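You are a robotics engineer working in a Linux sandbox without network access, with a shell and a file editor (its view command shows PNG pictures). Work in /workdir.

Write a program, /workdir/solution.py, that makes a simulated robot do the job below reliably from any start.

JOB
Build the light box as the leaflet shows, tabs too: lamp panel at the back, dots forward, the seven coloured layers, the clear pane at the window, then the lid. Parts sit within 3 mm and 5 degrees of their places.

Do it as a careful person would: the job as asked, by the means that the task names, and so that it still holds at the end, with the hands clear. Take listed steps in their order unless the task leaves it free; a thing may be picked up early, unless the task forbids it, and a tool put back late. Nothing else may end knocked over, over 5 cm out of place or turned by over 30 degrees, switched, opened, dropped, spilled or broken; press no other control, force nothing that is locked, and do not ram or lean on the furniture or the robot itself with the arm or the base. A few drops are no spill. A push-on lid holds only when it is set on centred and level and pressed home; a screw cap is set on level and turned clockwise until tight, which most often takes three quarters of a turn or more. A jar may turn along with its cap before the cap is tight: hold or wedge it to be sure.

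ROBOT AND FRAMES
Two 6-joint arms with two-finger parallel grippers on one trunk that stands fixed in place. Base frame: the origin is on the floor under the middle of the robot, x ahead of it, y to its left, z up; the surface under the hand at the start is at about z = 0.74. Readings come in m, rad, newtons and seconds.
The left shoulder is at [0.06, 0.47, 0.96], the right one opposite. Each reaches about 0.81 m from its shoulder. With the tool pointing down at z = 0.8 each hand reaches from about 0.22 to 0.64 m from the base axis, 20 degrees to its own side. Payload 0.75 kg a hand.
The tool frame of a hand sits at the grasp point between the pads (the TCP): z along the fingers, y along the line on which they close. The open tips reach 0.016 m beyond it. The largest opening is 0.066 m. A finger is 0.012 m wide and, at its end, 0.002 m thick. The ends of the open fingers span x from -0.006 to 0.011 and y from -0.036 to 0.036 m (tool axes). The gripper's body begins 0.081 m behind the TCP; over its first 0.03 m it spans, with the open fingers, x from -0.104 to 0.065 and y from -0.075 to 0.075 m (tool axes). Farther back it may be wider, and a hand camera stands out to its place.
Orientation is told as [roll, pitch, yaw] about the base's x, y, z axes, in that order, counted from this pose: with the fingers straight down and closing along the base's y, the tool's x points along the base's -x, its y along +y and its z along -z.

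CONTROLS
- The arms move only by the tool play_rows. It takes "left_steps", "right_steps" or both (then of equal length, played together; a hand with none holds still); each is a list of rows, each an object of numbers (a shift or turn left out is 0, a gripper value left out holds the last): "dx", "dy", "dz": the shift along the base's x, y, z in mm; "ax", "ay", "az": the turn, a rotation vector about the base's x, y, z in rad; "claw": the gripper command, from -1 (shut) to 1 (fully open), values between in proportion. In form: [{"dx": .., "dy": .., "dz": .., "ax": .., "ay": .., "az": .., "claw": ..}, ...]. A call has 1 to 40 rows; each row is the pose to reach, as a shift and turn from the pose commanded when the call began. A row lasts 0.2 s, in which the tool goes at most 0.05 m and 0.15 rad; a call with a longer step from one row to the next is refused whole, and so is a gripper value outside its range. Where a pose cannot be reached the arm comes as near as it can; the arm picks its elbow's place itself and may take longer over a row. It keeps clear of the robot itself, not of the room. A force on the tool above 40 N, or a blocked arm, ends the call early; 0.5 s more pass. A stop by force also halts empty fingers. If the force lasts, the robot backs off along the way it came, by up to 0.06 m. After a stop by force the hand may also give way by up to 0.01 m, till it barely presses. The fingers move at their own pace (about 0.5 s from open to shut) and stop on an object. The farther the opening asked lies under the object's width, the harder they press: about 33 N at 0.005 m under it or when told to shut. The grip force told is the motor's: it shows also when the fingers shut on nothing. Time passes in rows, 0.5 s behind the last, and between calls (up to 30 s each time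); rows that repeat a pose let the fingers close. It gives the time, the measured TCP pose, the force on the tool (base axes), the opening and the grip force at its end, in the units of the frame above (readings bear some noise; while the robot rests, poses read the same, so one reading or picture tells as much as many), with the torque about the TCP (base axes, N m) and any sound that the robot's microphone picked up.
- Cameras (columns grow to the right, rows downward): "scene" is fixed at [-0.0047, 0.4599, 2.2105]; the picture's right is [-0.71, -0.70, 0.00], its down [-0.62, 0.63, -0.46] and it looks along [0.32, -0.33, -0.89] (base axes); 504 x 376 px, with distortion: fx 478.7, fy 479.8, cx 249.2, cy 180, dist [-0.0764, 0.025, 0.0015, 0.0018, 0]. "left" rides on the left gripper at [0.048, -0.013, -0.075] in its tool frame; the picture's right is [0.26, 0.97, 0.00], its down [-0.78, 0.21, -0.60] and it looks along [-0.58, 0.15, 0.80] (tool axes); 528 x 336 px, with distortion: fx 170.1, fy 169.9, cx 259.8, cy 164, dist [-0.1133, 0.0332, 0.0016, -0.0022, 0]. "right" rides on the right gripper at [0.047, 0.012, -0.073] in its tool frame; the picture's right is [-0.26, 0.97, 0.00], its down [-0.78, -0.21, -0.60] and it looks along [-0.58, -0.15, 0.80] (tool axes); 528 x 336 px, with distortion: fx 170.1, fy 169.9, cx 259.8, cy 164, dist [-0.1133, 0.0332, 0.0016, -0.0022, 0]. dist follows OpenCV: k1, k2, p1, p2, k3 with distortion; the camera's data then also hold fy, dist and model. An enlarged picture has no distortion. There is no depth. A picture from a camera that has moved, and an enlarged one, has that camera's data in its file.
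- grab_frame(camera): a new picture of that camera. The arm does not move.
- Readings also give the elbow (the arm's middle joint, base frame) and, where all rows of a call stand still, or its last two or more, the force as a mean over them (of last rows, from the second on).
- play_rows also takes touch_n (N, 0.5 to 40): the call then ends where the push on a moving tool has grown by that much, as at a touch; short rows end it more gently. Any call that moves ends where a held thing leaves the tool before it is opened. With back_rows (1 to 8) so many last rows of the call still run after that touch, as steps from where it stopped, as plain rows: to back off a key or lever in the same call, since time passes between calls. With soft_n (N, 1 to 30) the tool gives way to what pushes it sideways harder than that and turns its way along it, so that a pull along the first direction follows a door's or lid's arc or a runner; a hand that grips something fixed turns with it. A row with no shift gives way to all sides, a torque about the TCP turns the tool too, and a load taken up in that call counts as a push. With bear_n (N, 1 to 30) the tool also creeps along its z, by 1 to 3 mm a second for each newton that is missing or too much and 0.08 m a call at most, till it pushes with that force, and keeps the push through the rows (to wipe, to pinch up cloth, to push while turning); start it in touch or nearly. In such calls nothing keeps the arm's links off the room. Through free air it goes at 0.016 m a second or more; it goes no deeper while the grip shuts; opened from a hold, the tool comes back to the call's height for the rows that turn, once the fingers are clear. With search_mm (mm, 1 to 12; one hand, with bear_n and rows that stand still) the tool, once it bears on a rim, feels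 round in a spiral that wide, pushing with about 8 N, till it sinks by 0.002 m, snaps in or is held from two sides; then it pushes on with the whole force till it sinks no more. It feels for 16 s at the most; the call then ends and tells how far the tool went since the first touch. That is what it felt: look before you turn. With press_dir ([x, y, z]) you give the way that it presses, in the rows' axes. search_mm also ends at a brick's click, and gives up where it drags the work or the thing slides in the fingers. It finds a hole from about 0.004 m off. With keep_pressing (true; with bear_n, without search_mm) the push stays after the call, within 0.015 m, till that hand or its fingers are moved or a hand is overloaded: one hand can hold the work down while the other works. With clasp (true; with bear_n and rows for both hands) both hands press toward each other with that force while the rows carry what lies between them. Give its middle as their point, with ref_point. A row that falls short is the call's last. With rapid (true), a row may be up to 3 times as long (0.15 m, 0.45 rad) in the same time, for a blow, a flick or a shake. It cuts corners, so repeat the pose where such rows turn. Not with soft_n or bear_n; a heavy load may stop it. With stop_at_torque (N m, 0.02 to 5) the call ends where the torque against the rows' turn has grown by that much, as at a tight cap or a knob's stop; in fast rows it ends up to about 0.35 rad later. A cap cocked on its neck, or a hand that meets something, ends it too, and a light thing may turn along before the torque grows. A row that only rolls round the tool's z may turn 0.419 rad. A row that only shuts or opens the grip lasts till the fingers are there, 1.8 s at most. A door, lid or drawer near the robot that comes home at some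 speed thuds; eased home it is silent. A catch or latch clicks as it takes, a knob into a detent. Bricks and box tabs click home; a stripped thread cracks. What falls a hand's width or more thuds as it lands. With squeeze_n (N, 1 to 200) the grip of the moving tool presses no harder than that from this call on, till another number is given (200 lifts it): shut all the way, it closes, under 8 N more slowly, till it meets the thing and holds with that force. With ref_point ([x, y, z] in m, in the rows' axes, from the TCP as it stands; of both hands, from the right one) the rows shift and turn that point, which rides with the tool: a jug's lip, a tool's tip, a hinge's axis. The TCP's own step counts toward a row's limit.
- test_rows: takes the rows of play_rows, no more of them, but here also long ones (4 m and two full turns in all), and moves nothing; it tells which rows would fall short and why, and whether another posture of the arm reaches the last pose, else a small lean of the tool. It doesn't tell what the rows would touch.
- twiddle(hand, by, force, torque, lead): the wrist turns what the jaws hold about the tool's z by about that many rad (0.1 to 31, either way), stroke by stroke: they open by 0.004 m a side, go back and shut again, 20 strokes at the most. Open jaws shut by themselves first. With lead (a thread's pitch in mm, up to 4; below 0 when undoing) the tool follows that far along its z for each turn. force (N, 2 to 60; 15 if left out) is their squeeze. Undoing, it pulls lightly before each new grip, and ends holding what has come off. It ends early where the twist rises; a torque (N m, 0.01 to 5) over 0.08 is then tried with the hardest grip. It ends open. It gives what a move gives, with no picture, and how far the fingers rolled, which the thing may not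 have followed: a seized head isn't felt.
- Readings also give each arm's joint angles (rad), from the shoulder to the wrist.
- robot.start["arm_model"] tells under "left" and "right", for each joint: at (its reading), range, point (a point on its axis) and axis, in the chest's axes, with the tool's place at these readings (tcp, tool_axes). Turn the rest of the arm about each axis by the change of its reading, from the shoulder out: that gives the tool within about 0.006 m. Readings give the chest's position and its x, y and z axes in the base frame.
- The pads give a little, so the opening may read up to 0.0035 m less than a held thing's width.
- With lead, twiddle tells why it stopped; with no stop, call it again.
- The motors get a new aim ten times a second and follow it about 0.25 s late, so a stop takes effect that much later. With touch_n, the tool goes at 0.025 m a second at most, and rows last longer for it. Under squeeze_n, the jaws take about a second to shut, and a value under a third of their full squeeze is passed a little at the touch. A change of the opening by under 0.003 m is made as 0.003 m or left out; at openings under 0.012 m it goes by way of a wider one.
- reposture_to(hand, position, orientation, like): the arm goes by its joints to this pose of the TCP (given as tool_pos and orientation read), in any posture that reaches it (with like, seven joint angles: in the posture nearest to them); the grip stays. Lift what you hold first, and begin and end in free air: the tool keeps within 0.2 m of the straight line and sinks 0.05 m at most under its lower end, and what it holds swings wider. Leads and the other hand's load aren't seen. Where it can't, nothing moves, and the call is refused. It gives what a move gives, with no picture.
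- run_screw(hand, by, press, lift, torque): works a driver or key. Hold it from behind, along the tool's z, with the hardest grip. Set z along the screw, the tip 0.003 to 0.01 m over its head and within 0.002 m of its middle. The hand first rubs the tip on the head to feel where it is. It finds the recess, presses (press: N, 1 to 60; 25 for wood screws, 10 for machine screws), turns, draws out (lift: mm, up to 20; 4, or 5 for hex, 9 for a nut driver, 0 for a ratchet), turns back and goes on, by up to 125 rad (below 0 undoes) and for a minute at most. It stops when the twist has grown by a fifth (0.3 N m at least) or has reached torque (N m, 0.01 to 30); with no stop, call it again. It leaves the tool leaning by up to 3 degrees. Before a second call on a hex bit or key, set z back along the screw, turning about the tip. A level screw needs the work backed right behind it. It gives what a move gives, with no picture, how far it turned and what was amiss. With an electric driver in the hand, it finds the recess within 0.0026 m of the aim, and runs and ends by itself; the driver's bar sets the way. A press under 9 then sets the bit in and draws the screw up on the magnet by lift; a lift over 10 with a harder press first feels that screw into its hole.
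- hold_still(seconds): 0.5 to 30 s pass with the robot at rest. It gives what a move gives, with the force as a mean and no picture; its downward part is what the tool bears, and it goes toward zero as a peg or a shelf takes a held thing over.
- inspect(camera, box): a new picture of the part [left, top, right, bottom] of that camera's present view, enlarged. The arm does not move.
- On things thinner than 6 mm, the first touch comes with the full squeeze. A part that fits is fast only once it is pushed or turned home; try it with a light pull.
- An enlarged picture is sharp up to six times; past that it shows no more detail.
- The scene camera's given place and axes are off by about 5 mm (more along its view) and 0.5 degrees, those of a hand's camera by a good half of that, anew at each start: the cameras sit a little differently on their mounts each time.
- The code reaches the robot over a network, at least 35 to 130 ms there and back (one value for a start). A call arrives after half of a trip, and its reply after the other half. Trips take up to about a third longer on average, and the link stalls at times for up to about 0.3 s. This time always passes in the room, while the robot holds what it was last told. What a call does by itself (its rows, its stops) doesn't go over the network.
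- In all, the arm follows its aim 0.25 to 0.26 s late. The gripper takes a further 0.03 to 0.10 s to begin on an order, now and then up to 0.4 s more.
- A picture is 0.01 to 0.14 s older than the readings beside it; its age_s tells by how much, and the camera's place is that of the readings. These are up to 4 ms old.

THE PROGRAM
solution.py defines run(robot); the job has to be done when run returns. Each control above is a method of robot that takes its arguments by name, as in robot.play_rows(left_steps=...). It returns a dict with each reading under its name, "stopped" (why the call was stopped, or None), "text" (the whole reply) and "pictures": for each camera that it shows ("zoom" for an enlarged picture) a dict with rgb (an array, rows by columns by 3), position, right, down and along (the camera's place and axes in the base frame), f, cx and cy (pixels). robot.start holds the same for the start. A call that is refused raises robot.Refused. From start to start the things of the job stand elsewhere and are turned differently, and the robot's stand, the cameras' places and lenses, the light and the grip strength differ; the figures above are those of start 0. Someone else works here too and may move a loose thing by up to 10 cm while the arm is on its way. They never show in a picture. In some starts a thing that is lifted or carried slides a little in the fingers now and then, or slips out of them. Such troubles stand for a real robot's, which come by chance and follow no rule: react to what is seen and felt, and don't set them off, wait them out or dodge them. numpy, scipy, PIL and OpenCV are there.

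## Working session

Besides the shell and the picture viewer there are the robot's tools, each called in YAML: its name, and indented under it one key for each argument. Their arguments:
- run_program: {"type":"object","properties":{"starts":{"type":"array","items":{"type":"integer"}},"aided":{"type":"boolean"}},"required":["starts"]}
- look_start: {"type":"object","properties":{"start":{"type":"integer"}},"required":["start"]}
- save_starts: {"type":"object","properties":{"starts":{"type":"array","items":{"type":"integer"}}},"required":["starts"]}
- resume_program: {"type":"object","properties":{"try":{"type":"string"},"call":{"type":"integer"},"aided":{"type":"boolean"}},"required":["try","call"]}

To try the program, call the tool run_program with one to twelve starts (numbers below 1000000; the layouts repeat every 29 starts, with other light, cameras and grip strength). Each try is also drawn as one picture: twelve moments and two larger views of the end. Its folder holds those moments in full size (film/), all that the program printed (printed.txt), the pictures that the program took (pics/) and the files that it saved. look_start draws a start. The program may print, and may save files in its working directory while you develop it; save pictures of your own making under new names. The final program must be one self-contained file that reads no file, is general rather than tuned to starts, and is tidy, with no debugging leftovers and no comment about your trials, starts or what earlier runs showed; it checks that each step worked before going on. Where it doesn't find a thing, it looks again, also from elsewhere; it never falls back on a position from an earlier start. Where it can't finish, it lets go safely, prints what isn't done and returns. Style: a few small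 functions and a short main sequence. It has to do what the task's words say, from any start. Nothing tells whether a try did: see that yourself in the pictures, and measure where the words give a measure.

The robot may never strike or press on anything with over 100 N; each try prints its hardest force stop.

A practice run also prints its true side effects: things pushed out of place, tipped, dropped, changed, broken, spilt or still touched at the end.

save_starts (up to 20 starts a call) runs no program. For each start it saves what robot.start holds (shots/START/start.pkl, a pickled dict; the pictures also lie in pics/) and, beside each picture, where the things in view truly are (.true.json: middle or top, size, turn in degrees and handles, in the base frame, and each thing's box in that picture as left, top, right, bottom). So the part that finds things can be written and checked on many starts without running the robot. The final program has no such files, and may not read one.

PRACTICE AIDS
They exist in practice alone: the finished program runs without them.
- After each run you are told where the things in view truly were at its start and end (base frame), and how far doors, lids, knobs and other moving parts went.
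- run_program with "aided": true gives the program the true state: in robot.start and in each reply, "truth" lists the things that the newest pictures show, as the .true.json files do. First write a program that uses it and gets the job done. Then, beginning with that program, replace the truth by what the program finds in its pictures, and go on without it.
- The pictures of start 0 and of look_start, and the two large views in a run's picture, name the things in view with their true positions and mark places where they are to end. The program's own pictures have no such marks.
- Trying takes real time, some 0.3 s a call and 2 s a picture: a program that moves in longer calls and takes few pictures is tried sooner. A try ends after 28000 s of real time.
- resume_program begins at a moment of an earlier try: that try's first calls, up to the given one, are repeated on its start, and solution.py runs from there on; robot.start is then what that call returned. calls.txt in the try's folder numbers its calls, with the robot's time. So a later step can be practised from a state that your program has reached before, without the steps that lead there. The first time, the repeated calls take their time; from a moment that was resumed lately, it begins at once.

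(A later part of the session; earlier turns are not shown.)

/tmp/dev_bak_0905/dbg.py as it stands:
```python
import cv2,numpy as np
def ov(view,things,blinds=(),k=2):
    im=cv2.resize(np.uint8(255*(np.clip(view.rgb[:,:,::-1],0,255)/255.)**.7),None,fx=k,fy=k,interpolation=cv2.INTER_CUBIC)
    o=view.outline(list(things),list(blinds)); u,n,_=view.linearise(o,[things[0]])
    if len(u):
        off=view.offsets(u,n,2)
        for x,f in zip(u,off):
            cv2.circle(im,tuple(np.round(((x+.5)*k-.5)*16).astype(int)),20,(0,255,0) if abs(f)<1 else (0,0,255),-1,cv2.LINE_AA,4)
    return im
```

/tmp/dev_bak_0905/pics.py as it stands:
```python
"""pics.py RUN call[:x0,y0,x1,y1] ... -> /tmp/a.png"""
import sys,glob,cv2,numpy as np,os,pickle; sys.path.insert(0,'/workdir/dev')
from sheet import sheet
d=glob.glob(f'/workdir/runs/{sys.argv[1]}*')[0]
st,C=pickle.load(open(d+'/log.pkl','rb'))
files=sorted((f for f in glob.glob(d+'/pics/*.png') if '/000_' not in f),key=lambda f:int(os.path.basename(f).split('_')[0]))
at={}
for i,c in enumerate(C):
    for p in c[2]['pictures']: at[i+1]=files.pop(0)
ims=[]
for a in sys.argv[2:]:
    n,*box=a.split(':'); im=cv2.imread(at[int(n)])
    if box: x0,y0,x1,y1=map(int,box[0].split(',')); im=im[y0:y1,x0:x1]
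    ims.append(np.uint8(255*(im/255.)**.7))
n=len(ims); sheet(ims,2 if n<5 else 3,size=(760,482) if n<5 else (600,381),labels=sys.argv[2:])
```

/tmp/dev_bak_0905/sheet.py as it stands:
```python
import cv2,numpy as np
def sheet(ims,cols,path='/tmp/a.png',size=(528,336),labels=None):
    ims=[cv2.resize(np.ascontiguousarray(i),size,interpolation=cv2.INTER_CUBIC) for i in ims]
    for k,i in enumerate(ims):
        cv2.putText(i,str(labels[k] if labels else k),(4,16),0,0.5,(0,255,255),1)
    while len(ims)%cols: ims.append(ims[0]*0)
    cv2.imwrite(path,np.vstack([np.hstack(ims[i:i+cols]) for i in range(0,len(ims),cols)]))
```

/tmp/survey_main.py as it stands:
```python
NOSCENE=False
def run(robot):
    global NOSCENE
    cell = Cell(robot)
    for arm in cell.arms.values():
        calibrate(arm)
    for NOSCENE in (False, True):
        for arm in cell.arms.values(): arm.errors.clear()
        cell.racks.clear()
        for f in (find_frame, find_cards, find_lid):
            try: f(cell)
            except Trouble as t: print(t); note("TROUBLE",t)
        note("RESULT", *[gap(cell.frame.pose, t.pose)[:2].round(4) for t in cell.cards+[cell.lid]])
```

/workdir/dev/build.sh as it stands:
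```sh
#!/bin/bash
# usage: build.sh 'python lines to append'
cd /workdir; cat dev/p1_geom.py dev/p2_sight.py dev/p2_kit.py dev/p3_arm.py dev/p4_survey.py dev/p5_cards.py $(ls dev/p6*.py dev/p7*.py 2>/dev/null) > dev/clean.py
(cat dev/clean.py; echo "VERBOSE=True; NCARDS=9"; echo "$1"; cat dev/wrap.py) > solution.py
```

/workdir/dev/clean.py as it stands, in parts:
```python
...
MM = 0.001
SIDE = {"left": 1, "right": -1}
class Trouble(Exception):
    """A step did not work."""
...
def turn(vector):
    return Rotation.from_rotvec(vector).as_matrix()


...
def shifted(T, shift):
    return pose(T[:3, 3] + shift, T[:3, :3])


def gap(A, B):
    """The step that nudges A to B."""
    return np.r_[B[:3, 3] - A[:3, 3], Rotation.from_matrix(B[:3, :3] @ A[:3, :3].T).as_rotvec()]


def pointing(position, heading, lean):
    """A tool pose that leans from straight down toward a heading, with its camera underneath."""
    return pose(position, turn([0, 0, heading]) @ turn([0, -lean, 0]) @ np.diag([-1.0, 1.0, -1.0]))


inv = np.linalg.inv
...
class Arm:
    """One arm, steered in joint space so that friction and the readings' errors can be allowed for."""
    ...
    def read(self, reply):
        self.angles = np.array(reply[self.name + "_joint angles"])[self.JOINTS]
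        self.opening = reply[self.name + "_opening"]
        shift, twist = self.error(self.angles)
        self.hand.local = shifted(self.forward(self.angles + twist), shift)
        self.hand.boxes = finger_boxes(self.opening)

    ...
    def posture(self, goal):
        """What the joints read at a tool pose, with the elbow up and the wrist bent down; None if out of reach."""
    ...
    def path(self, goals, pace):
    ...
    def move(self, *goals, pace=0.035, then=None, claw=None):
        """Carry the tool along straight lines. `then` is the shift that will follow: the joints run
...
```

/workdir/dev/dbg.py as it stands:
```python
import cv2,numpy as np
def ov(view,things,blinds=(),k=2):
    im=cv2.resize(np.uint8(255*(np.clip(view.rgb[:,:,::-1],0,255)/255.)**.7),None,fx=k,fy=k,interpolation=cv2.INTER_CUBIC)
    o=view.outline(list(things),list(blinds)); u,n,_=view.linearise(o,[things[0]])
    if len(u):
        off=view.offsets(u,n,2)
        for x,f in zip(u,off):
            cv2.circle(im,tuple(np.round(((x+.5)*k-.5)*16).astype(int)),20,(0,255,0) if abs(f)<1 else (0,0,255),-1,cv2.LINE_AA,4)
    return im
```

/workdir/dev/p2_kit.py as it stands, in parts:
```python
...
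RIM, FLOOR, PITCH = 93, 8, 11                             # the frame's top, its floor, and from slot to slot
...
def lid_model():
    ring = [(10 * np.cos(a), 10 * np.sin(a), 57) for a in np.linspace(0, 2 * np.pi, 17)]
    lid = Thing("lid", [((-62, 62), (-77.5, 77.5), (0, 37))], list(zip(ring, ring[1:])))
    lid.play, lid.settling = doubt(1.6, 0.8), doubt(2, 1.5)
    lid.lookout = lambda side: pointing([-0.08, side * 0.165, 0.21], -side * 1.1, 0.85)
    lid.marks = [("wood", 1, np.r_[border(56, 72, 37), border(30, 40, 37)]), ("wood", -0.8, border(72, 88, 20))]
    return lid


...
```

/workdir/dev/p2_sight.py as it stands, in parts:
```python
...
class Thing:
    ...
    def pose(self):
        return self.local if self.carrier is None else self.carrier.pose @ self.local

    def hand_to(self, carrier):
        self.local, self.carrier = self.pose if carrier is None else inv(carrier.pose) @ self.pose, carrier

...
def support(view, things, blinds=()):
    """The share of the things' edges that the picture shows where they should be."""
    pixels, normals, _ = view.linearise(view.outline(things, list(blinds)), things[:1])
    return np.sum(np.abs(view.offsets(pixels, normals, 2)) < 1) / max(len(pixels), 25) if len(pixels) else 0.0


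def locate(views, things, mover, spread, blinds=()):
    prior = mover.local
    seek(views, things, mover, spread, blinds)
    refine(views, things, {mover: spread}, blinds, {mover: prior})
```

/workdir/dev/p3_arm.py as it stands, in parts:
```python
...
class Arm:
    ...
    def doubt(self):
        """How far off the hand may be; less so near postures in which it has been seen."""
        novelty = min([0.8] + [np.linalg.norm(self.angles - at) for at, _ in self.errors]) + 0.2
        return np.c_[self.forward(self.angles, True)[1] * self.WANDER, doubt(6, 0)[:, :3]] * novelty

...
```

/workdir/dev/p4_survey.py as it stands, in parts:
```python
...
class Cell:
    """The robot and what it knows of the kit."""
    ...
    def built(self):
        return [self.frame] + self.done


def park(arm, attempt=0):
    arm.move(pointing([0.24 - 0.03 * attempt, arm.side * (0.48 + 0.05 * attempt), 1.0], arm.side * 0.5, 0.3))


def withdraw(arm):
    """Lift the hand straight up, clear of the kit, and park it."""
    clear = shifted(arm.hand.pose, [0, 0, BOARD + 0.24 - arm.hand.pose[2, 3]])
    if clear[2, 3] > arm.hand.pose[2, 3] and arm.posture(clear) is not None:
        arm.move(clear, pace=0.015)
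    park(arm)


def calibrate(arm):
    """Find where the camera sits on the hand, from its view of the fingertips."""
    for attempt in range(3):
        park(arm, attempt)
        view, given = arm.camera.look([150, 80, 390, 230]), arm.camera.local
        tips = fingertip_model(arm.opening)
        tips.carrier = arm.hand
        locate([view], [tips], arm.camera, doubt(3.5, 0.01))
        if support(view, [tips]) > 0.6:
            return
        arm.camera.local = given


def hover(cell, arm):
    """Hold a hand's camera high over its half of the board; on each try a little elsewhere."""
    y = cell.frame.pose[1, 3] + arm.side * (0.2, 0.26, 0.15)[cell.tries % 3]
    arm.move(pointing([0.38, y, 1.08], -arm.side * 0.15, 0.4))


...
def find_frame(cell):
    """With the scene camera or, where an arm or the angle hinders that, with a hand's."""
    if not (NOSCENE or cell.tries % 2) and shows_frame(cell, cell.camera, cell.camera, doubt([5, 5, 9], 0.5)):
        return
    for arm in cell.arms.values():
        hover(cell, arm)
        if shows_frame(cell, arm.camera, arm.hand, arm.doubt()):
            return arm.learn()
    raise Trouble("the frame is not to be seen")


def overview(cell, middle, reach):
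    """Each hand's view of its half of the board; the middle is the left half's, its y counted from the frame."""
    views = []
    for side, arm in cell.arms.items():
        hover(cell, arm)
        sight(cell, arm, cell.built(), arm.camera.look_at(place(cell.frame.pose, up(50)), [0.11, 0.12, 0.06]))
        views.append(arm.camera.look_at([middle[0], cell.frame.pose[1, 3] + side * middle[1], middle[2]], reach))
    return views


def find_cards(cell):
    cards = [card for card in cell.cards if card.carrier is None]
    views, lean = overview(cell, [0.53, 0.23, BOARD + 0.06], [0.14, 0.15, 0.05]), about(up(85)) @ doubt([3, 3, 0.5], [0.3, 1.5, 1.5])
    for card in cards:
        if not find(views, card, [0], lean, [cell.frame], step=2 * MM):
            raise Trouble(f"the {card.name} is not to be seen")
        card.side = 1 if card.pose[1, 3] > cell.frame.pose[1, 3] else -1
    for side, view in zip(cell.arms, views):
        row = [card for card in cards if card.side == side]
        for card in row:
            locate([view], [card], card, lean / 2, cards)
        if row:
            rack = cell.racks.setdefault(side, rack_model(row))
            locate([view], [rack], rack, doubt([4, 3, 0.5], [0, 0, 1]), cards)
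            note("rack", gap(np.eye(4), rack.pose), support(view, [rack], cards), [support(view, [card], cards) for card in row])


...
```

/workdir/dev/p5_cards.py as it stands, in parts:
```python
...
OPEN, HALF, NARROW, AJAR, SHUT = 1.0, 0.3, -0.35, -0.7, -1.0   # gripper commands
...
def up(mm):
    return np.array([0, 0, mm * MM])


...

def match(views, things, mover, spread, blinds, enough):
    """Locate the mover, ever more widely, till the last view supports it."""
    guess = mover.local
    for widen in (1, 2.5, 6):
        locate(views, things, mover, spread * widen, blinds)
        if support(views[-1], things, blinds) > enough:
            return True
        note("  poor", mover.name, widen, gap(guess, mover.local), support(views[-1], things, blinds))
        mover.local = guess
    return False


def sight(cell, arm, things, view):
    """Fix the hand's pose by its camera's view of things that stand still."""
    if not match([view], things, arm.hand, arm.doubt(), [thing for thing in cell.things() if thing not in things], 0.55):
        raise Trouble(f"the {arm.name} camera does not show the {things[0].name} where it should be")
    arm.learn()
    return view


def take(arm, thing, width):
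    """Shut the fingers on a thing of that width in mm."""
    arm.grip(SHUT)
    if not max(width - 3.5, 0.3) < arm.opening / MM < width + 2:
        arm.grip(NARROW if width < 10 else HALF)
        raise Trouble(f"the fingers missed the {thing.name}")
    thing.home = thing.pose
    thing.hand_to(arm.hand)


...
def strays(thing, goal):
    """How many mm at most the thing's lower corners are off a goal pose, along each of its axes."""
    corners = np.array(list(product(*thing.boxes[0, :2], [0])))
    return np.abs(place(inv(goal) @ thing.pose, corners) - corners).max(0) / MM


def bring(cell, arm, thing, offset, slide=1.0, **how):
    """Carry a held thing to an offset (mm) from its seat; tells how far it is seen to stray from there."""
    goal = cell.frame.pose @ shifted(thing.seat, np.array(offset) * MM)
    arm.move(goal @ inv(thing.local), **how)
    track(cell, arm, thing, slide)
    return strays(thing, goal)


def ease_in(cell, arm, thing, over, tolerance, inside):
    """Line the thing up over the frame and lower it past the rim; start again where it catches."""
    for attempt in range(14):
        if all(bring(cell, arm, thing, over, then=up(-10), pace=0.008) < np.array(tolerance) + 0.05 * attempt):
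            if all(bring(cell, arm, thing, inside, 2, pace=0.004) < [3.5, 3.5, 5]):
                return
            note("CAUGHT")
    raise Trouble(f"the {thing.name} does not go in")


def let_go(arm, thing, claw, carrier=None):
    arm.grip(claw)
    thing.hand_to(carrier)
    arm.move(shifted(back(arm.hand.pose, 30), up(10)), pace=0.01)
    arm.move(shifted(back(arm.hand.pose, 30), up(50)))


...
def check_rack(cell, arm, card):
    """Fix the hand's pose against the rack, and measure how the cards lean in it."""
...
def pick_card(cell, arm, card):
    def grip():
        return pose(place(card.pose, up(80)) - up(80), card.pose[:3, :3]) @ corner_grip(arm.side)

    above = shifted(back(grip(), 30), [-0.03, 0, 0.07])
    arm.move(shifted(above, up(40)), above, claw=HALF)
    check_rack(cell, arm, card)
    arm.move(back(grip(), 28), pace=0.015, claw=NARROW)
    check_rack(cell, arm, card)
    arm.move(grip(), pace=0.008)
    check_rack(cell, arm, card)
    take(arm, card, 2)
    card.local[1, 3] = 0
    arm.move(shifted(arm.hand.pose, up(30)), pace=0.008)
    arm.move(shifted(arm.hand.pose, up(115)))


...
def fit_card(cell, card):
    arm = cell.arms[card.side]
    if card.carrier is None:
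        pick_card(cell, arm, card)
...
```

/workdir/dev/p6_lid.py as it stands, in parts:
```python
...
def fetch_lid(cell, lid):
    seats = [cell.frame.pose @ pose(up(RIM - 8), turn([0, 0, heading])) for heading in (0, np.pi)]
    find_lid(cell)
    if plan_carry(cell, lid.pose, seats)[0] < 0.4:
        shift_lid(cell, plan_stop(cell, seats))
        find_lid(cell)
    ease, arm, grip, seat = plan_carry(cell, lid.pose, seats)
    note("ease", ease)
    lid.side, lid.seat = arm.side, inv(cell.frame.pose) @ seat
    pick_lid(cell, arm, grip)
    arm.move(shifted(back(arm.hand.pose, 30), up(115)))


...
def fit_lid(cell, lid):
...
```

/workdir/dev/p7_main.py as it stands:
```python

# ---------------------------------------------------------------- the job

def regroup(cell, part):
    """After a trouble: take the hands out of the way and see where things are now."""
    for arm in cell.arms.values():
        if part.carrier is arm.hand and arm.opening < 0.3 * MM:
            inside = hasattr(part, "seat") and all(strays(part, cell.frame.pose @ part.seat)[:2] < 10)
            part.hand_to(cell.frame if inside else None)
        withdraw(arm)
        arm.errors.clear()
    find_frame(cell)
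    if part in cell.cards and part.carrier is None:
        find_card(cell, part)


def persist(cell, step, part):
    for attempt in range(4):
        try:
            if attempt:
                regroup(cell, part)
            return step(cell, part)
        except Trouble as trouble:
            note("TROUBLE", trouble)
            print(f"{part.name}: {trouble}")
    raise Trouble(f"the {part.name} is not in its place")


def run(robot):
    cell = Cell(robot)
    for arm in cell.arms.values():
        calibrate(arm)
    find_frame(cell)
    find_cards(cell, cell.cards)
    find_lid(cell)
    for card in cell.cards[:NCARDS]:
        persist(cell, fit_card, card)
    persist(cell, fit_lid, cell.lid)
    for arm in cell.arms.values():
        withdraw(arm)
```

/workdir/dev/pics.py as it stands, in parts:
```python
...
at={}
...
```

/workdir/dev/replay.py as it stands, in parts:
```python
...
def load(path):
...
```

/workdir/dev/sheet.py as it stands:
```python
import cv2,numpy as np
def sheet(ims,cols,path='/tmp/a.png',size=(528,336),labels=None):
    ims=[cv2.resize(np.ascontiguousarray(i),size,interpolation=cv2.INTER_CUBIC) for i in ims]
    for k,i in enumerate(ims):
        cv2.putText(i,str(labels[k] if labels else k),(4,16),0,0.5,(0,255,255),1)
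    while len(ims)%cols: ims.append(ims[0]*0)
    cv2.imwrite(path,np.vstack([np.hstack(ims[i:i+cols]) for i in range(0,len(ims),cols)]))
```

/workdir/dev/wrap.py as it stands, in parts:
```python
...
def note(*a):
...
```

```bash
cd /workdir; cut -c1-150 runs/021_start31/notes.txt | grep -v "  at" | head -40; python dev/pics.py 021_start31 8 9 11 12 14 15; ls -la /tmp/a.png
```

```text
[5] find frame 1.10/0.91 0.66/0.26 0.62/0.10
[6] frame scene [495.1 -64.5 748.    0.    0.    0.7] 0.9
[12] find lamp panel 0.81/0.80 0.48/0.85 0.35/0.35
[12] find pink layer 0.97/0.88 0.65/0.79 0.31/0.79
[12] find orange layer 0.89/0.92 0.53/0.80 0.46/0.42
[12] find yellow layer 0.95/0.83 0.51/0.78 0.29/0.78
[12] find green layer 0.96/0.90 0.57/0.85 0.30/0.33
[12] find teal layer 0.96/0.93 0.63/0.92 0.34/0.11
[12] find blue layer 0.94/0.98 0.51/0.52 0.41/0.37
[12] find purple layer 0.95/0.94 0.33/0.54 0.29/0.47
[12] find clear pane 0.96/0.80 0.56/0.47 0.63/0.33
[12] rack [448.  141.5 748.   -0.   -0.    1.3] 0.75 [0.95, 0.99, 1.0, 0.93, 0.99]
[12] rack [ 428.7 -270.1  748.     0.    -0.     5.5] 0.81 [0.99, 0.91, 0.99, 0.81]
[18] find lid 0.74/0.81 0.62/0.72 0.37/0.37
[18] RESULT [114.  206.1] [  40.1 -205.7] [ 34.7 206.1] [ 75.1 206.1] [   8.9 -205.7] [-46.  205.9] [ -30.1 -205.7] [ -7.1 205.9] [ -65.6 -205.8] [ 16
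[20] find frame 1.12/0.92 0.83/0.34 0.77/0.40
[21] frame left [500.  -66.6 748.   -0.   -0.   32. ] 0.91
[26]   poor right hand 1 [ 18.9   6.    6.2 -28.9 -52.7  10.4] 0.46
[26]   poor right hand 2.5 [ 19.3   6.4   6.  -29.2 -50.9   9.5] 0.46
[26]   poor right hand 6 [ 19.6   6.4   5.9 -28.9 -50.4   9.7] 0.46
[26] TROUBLE the right camera does not show the frame where it should be
[31]   poor right hand 1 [ 15.7   6.3   1.  -21.1 -58.2  -0.9] 0.43
[31]   poor right hand 2.5 [  8.2   5.9  -0.2 -21.5 -79.6  -3.9] 0.49
[31]   poor right hand 6 [ 19.    6.3   6.5 -30.6 -50.4   8.9] 0.46
[31] TROUBLE the right camera does not show the frame where it should be
[31] RESULT [109.2 208.3] [  35.2 -203.5] [ 29.8 208.3] [ 70.2 208.3] [   4.  -203.5] [-50.9 208.1] [ -35.  -203.6] [-12.  208.1] [ -70.5 -203.6] [ 16
-rw-r--r-- 1 agent agent 2066913 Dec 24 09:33 /tmp/a.png
```

```bash
cd /workdir; python dev/replay.py 021_start31 9 11 12 26 >/dev/null; ls -la /tmp/a.png
```

```text
-rw-r--r-- 1 agent agent 1451908 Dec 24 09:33 /tmp/a.png
```

View /tmp/a.png

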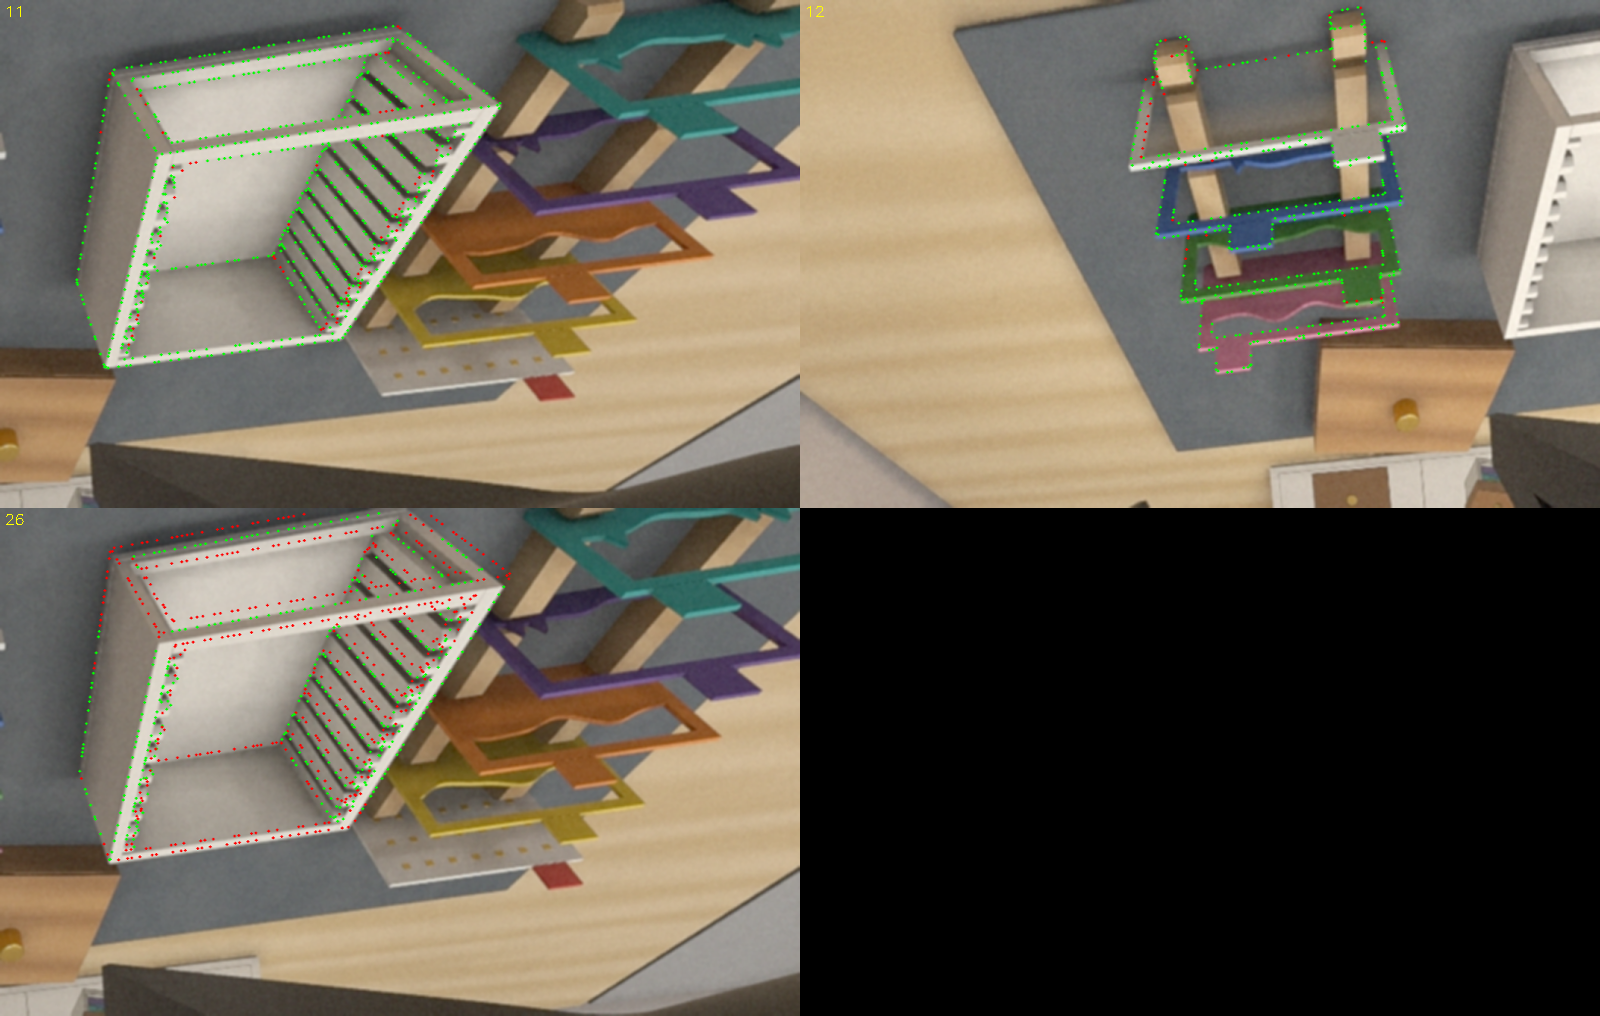

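```bash
cd /workdir/dev && python - <<'EOF'
def sub(f,a,b,n=1):
    s=open(f).read(); assert a in s,(f,a); open(f,'w').write(s.replace(a,b,n))
s=open('p5_cards.py').read()
a=s.index('def match'); b=s.index('def sight'); c=s.index('def take')
sight=s[b:c]; open('p5_cards.py','w').write(s[:a]+s[c:])
open('p2_sight.py','a').write('''

def match(views, things, mover, spread, blinds, enough):
    """Locate the mover, ever more widely till the last view supports it well; tells whether it does enough."""
    guess, fits = mover.local, [(enough, None)]
    for widen, again in product((1, 2.5, 6), (False, True)):
        mover.local = mover.local if again else guess
        locate(views, things, mover, spread * (1 if again else widen), blinds)
        fits.append((support(views[-1], things, blinds) - 0.01 * (len(fits) - 1), mover.local))
        if fits[-1][0] > enough + 0.12:
            break
        note("  poor", mover.name, widen, gap(guess, mover.local), float(fits[-1][0]))
    best = max(fits, key=lambda fit: fit[0])[1]
    mover.local = guess if best is None else best
    return best is not None
''')
sub('p4_survey.py','def hover(',sight+'def hover(')
sub('p4_survey.py','''arm.move(pointing([0.38, y, 1.08], -arm.side * 0.15, 0.4))''','''arm.move(pointing([0.36, y, 1.1], -arm.side * 0.15, 0.38))''')
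sub('p4_survey.py','[0.11, 0.12, 0.06]','[0.13, 0.15, 0.06]')
EOF
./build.sh "VERBOSE=False; $(cat /tmp/survey_main.py)"; cd /workdir; for s in 31 60 92; do python dev/replay.py 021_start$s | grep -E "poor|frame|TROUBLE|RESULT|diverged" | cut -c1-190; done
python - <<'EOF'
import sys,pickle; sys.path[:0]=['/workdir/dev']
from clean import *
class R: start=pickle.load(open('/workdir/shots/0/start.pkl','rb'))
for n,s in SIDE.items():
    a=Arm(R,n)
    for y in (-.02,.1,.2,.3,.43): q=a.posture(pointing([0.36,s*y,1.1],-s*.15,.38)); print(n,y,None if q is None else q.round(2))
print(a.limits.T)
EOF
```

```text
[5] find frame 1.10/0.91 0.66/0.26 0.62/0.10
[6] frame scene [495.1 -64.5 748.    0.    0.    0.7] 0.9
[18] RESULT [114.  206.1] [  40.1 -205.7] [ 34.7 206.1] [ 75.1 206.1] [   8.9 -205.7] [-46.  205.9] [ -30.1 -205.7] [ -7.1 205.9] [ -65.6 -205.8] [ 168.3 -125.5]
[20] find frame 1.12/0.92 0.83/0.34 0.77/0.40
[21] frame left [500.  -66.6 748.   -0.   -0.   32. ] 0.91
[26]   poor right hand 1 [ 18.9   6.    6.2 -28.9 -52.7  10.4] 0.46
diverged at 27 play_rows inspect
[5] find frame 1.07/0.70 0.95/0.24 0.94/0.23
[6] frame scene [484.3 -71.6 748.   -0.   -0.   -5. ] 0.62
[18] RESULT [117.7 205.3] [  38.9 -206. ] [ 35.5 205.8] [ 77.3 205.4] [   7.6 -205.8] [-44.8 206.2] [ -31.3 -205.6] [ -4.7 206. ] [ -66.4 -205.3] [ 163.4 -127.1]
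[20] find frame 0.77/0.93 0.75/0.33 0.74/0.25
[21] frame left [500.7 -67.  748.   -0.   -0.   28.9] 0.92
[26]   poor right hand 1 [ 19.3   6.2   5.2 -26.  -58.    7.1] 0.45
diverged at 27 play_rows inspect
[5] find frame 1.13/0.90 0.90/0.22 0.84/0.27
[6] frame scene [499.   41.5 748.    0.   -0.    8.3] 0.91
[18] RESULT [112.  206.8] [  41.6 -205.3] [ 40.  205.9] [ 73.4 206.4] [  10.1 -205.7] [-47.2 205.3] [ -26.9 -205.9] [ -8.6 205.5] [ -63.7 -206.1] [ 170.7 -131.5]
[20] find frame 1.14/0.90 0.88/0.33 0.86/0.25
[21] frame left [496.9  39.7 748.   -0.    0.  -12.4] 0.88
[33] RESULT [115.9 204.3] [  37.5 -206.4] [ 37.9 205.4] [ 79.7 204.9] [   5.5 -205.9] [-43.  206.4] [ -31.1 -205.4] [ -2.2 205.9] [ -68.2 -205. ] [ 167.8 -134.9]
left -0.02 None
left 0.1 [ 1.01  0.24  1.17 -0.28  1.48  0.85]
left 0.2 [ 0.85 -0.05  1.54 -0.25  1.36  0.72]
left 0.3 [ 0.61 -0.27  1.77 -0.17  1.3   0.48]
left 0.43 [ 0.13 -0.43  1.9   0.01  1.28 -0.03]
right -0.02 None
right 0.1 [ 1.01  0.24  1.17 -0.28  1.48  0.85]
right 0.2 [ 0.85 -0.05  1.54 -0.25  1.36  0.72]
right 0.3 [ 0.61 -0.27  1.77 -0.17  1.3   0.48]
right 0.43 [ 0.13 -0.43  1.91  0.01  1.28 -0.02]
[[-3.05433 -1.81514  0.03491 -3.05433 -1.8326  -3.05433]
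 [ 3.05433  1.22173  3.10669  3.05433  2.19911  3.05433]]
```

```bash
cd /workdir/dev && python - <<'EOF'
def sub(f,a,b,n=1):
    s=open(f).read(); assert a in s,(f,a); open(f,'w').write(s.replace(a,b,n))
sub('p4_survey.py','''y = cell.frame.pose[1, 3] + arm.side * (0.2, 0.26, 0.15)[cell.tries % 3]''','''y = cell.frame.pose[1, 3] / 2 + arm.side * (0.2, 0.27, 0.17)[cell.tries % 3]''')
sub('p4_survey.py','''            locate([view], [rack], rack, doubt([4, 3, 0.5], [0, 0, 1]), cards)
''','''            match([view], [rack], rack, doubt([4, 3, 0.5], [0, 0, 1]), cards, 0.45)
''')
sub('p4_survey.py','if not (NOSCENE or cell.tries % 2) and','if cell.tries % 3 < 2 and')
sub('p5_cards.py','''            if all(bring(cell, arm, thing, inside, 2, pace=0.004) < [3.5, 3.5, 5]):
                return
''','''            sag = arm.sag
            if all(bring(cell, arm, thing, inside, 2, pace=0.004) < [3.5, 3.5, 5]):
                return
            arm.sag = sag
''')
sub('p5_cards.py','''    arm.move(grip(), pace=0.008)
    check_rack(cell, arm, card)
    take(arm, card, 2)
    card.local[1, 3] = 0
    arm.move(shifted(arm.hand.pose, up(30)), pace=0.008)
''','''    for attempt in range(5):
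        arm.move(grip(), pace=0.008)
        check_rack(cell, arm, card)
        if all(np.abs(gap(grip(), arm.hand.pose)[:3]) < (np.array([2.2, 3, 3]) + 0.3 * attempt) * MM):
            break
    take(arm, card, 2)
    card.local[1, 3] = 0
    arm.move(shifted(arm.hand.pose, up(30)), pace=0.008)
    if card.pose[2, 3] < card.home[2, 3] + 12 * MM:
        let_go(arm, card, NARROW)
        raise Trouble(f"the {card.name} sticks in the rack")
''')
open('p7_main.py','w').write('''

# ---------------------------------------------------------------- the job

def held(cell, arm):
    """The part in an arm's fingers, if any; one that has slipped out is given up as lost."""
    for part in cell.cards + [cell.lid]:
        if part.carrier is arm.hand:
            if arm.opening > 0.3 * MM:
                return part
            over_seat = all(strays(part, cell.frame.pose @ part.seat)[:2] < 10)
            part.hand_to(cell.frame if over_seat else None)
    return None


def survey(cell):
    """Take the hands out of the way and see where things are now."""
    for arm in cell.arms.values():
        withdraw(arm)
        arm.errors.clear()
        if not held(cell, arm):
            arm.grip(OPEN)
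            calibrate(arm)
    find_frame(cell)
    if any(card.carrier is None for card in cell.cards):
        find_cards(cell)


def retire(cell, arm):
    """Set down what the hand still holds where it came from, and park the hand."""
    part = held(cell, arm)
    if part:
        withdraw(arm)
        for height, pace in ((150, 0.035), (2 if part is cell.lid else 24, 0.008)):
            arm.move(shifted(part.home, up(height)) @ inv(part.local), pace=pace)
        let_go(arm, part, HALF)
    withdraw(arm)


def run(robot):
    cell = Cell(robot)
    for cell.tries in range(10):
        try:
            survey(cell)
            for card in cell.cards[len(cell.done):NCARDS]:
                fit_card(cell, card)
            if NCARDS < 9: break
            fit_lid(cell, cell.lid)
            break
        except Trouble as trouble:
            note("TROUBLE", trouble)
            print("Trouble:", trouble)
    for arm in cell.arms.values():
        try:
            retire(cell, arm)
        except Trouble as trouble:
            print("Trouble:", trouble)
    missing = [part.name for part in cell.cards + [cell.lid] if part not in cell.done]
    print("Not in place: " + ", ".join(missing) if missing else "The light box is built.")
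''')
sub('p2_kit.py','''    lid.play, lid.settling''','''    lid.seat = pose([0, 0, (RIM - 8) * MM])
    lid.play, lid.settling''')
sub('p6_lid.py','''    seats = [cell.frame.pose @ pose(up(RIM - 8), turn([0, 0, heading])) for heading in (0, np.pi)]''','''    seats = [cell.frame.pose @ lid.seat @ pose(axes=turn([0, 0, heading])) for heading in (0, np.pi)]''')
sub('p4_survey.py','''def calibrate(arm):
    """Find where the camera sits on the hand, from its view of the fingertips."""
    for attempt in range(3):
        park(arm, attempt)
''','''def calibrate(arm):
    """Find where the camera sits on the hand, from its view of the open fingertips."""
    for attempt in range(3):
        park(arm, attempt, OPEN)
''')
sub('p4_survey.py','''def park(arm, attempt=0):
    arm.move(pointing([0.24 - 0.03 * attempt, arm.side * (0.48 + 0.05 * attempt), 1.0], arm.side * 0.5, 0.3))''','''def park(arm, aside=0, claw=None):
    arm.move(pointing([0.24 - 0.03 * aside, arm.side * (0.48 + 0.05 * aside), 1.0], arm.side * 0.5, 0.3), claw=claw)''')
sub('p7_main.py','''            arm.grip(OPEN)
''','')
EOF
./build.sh "VERBOSE=False; NCARDS=9"; cd /workdir; python -c "import solution"
```

```text
(no output)
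```

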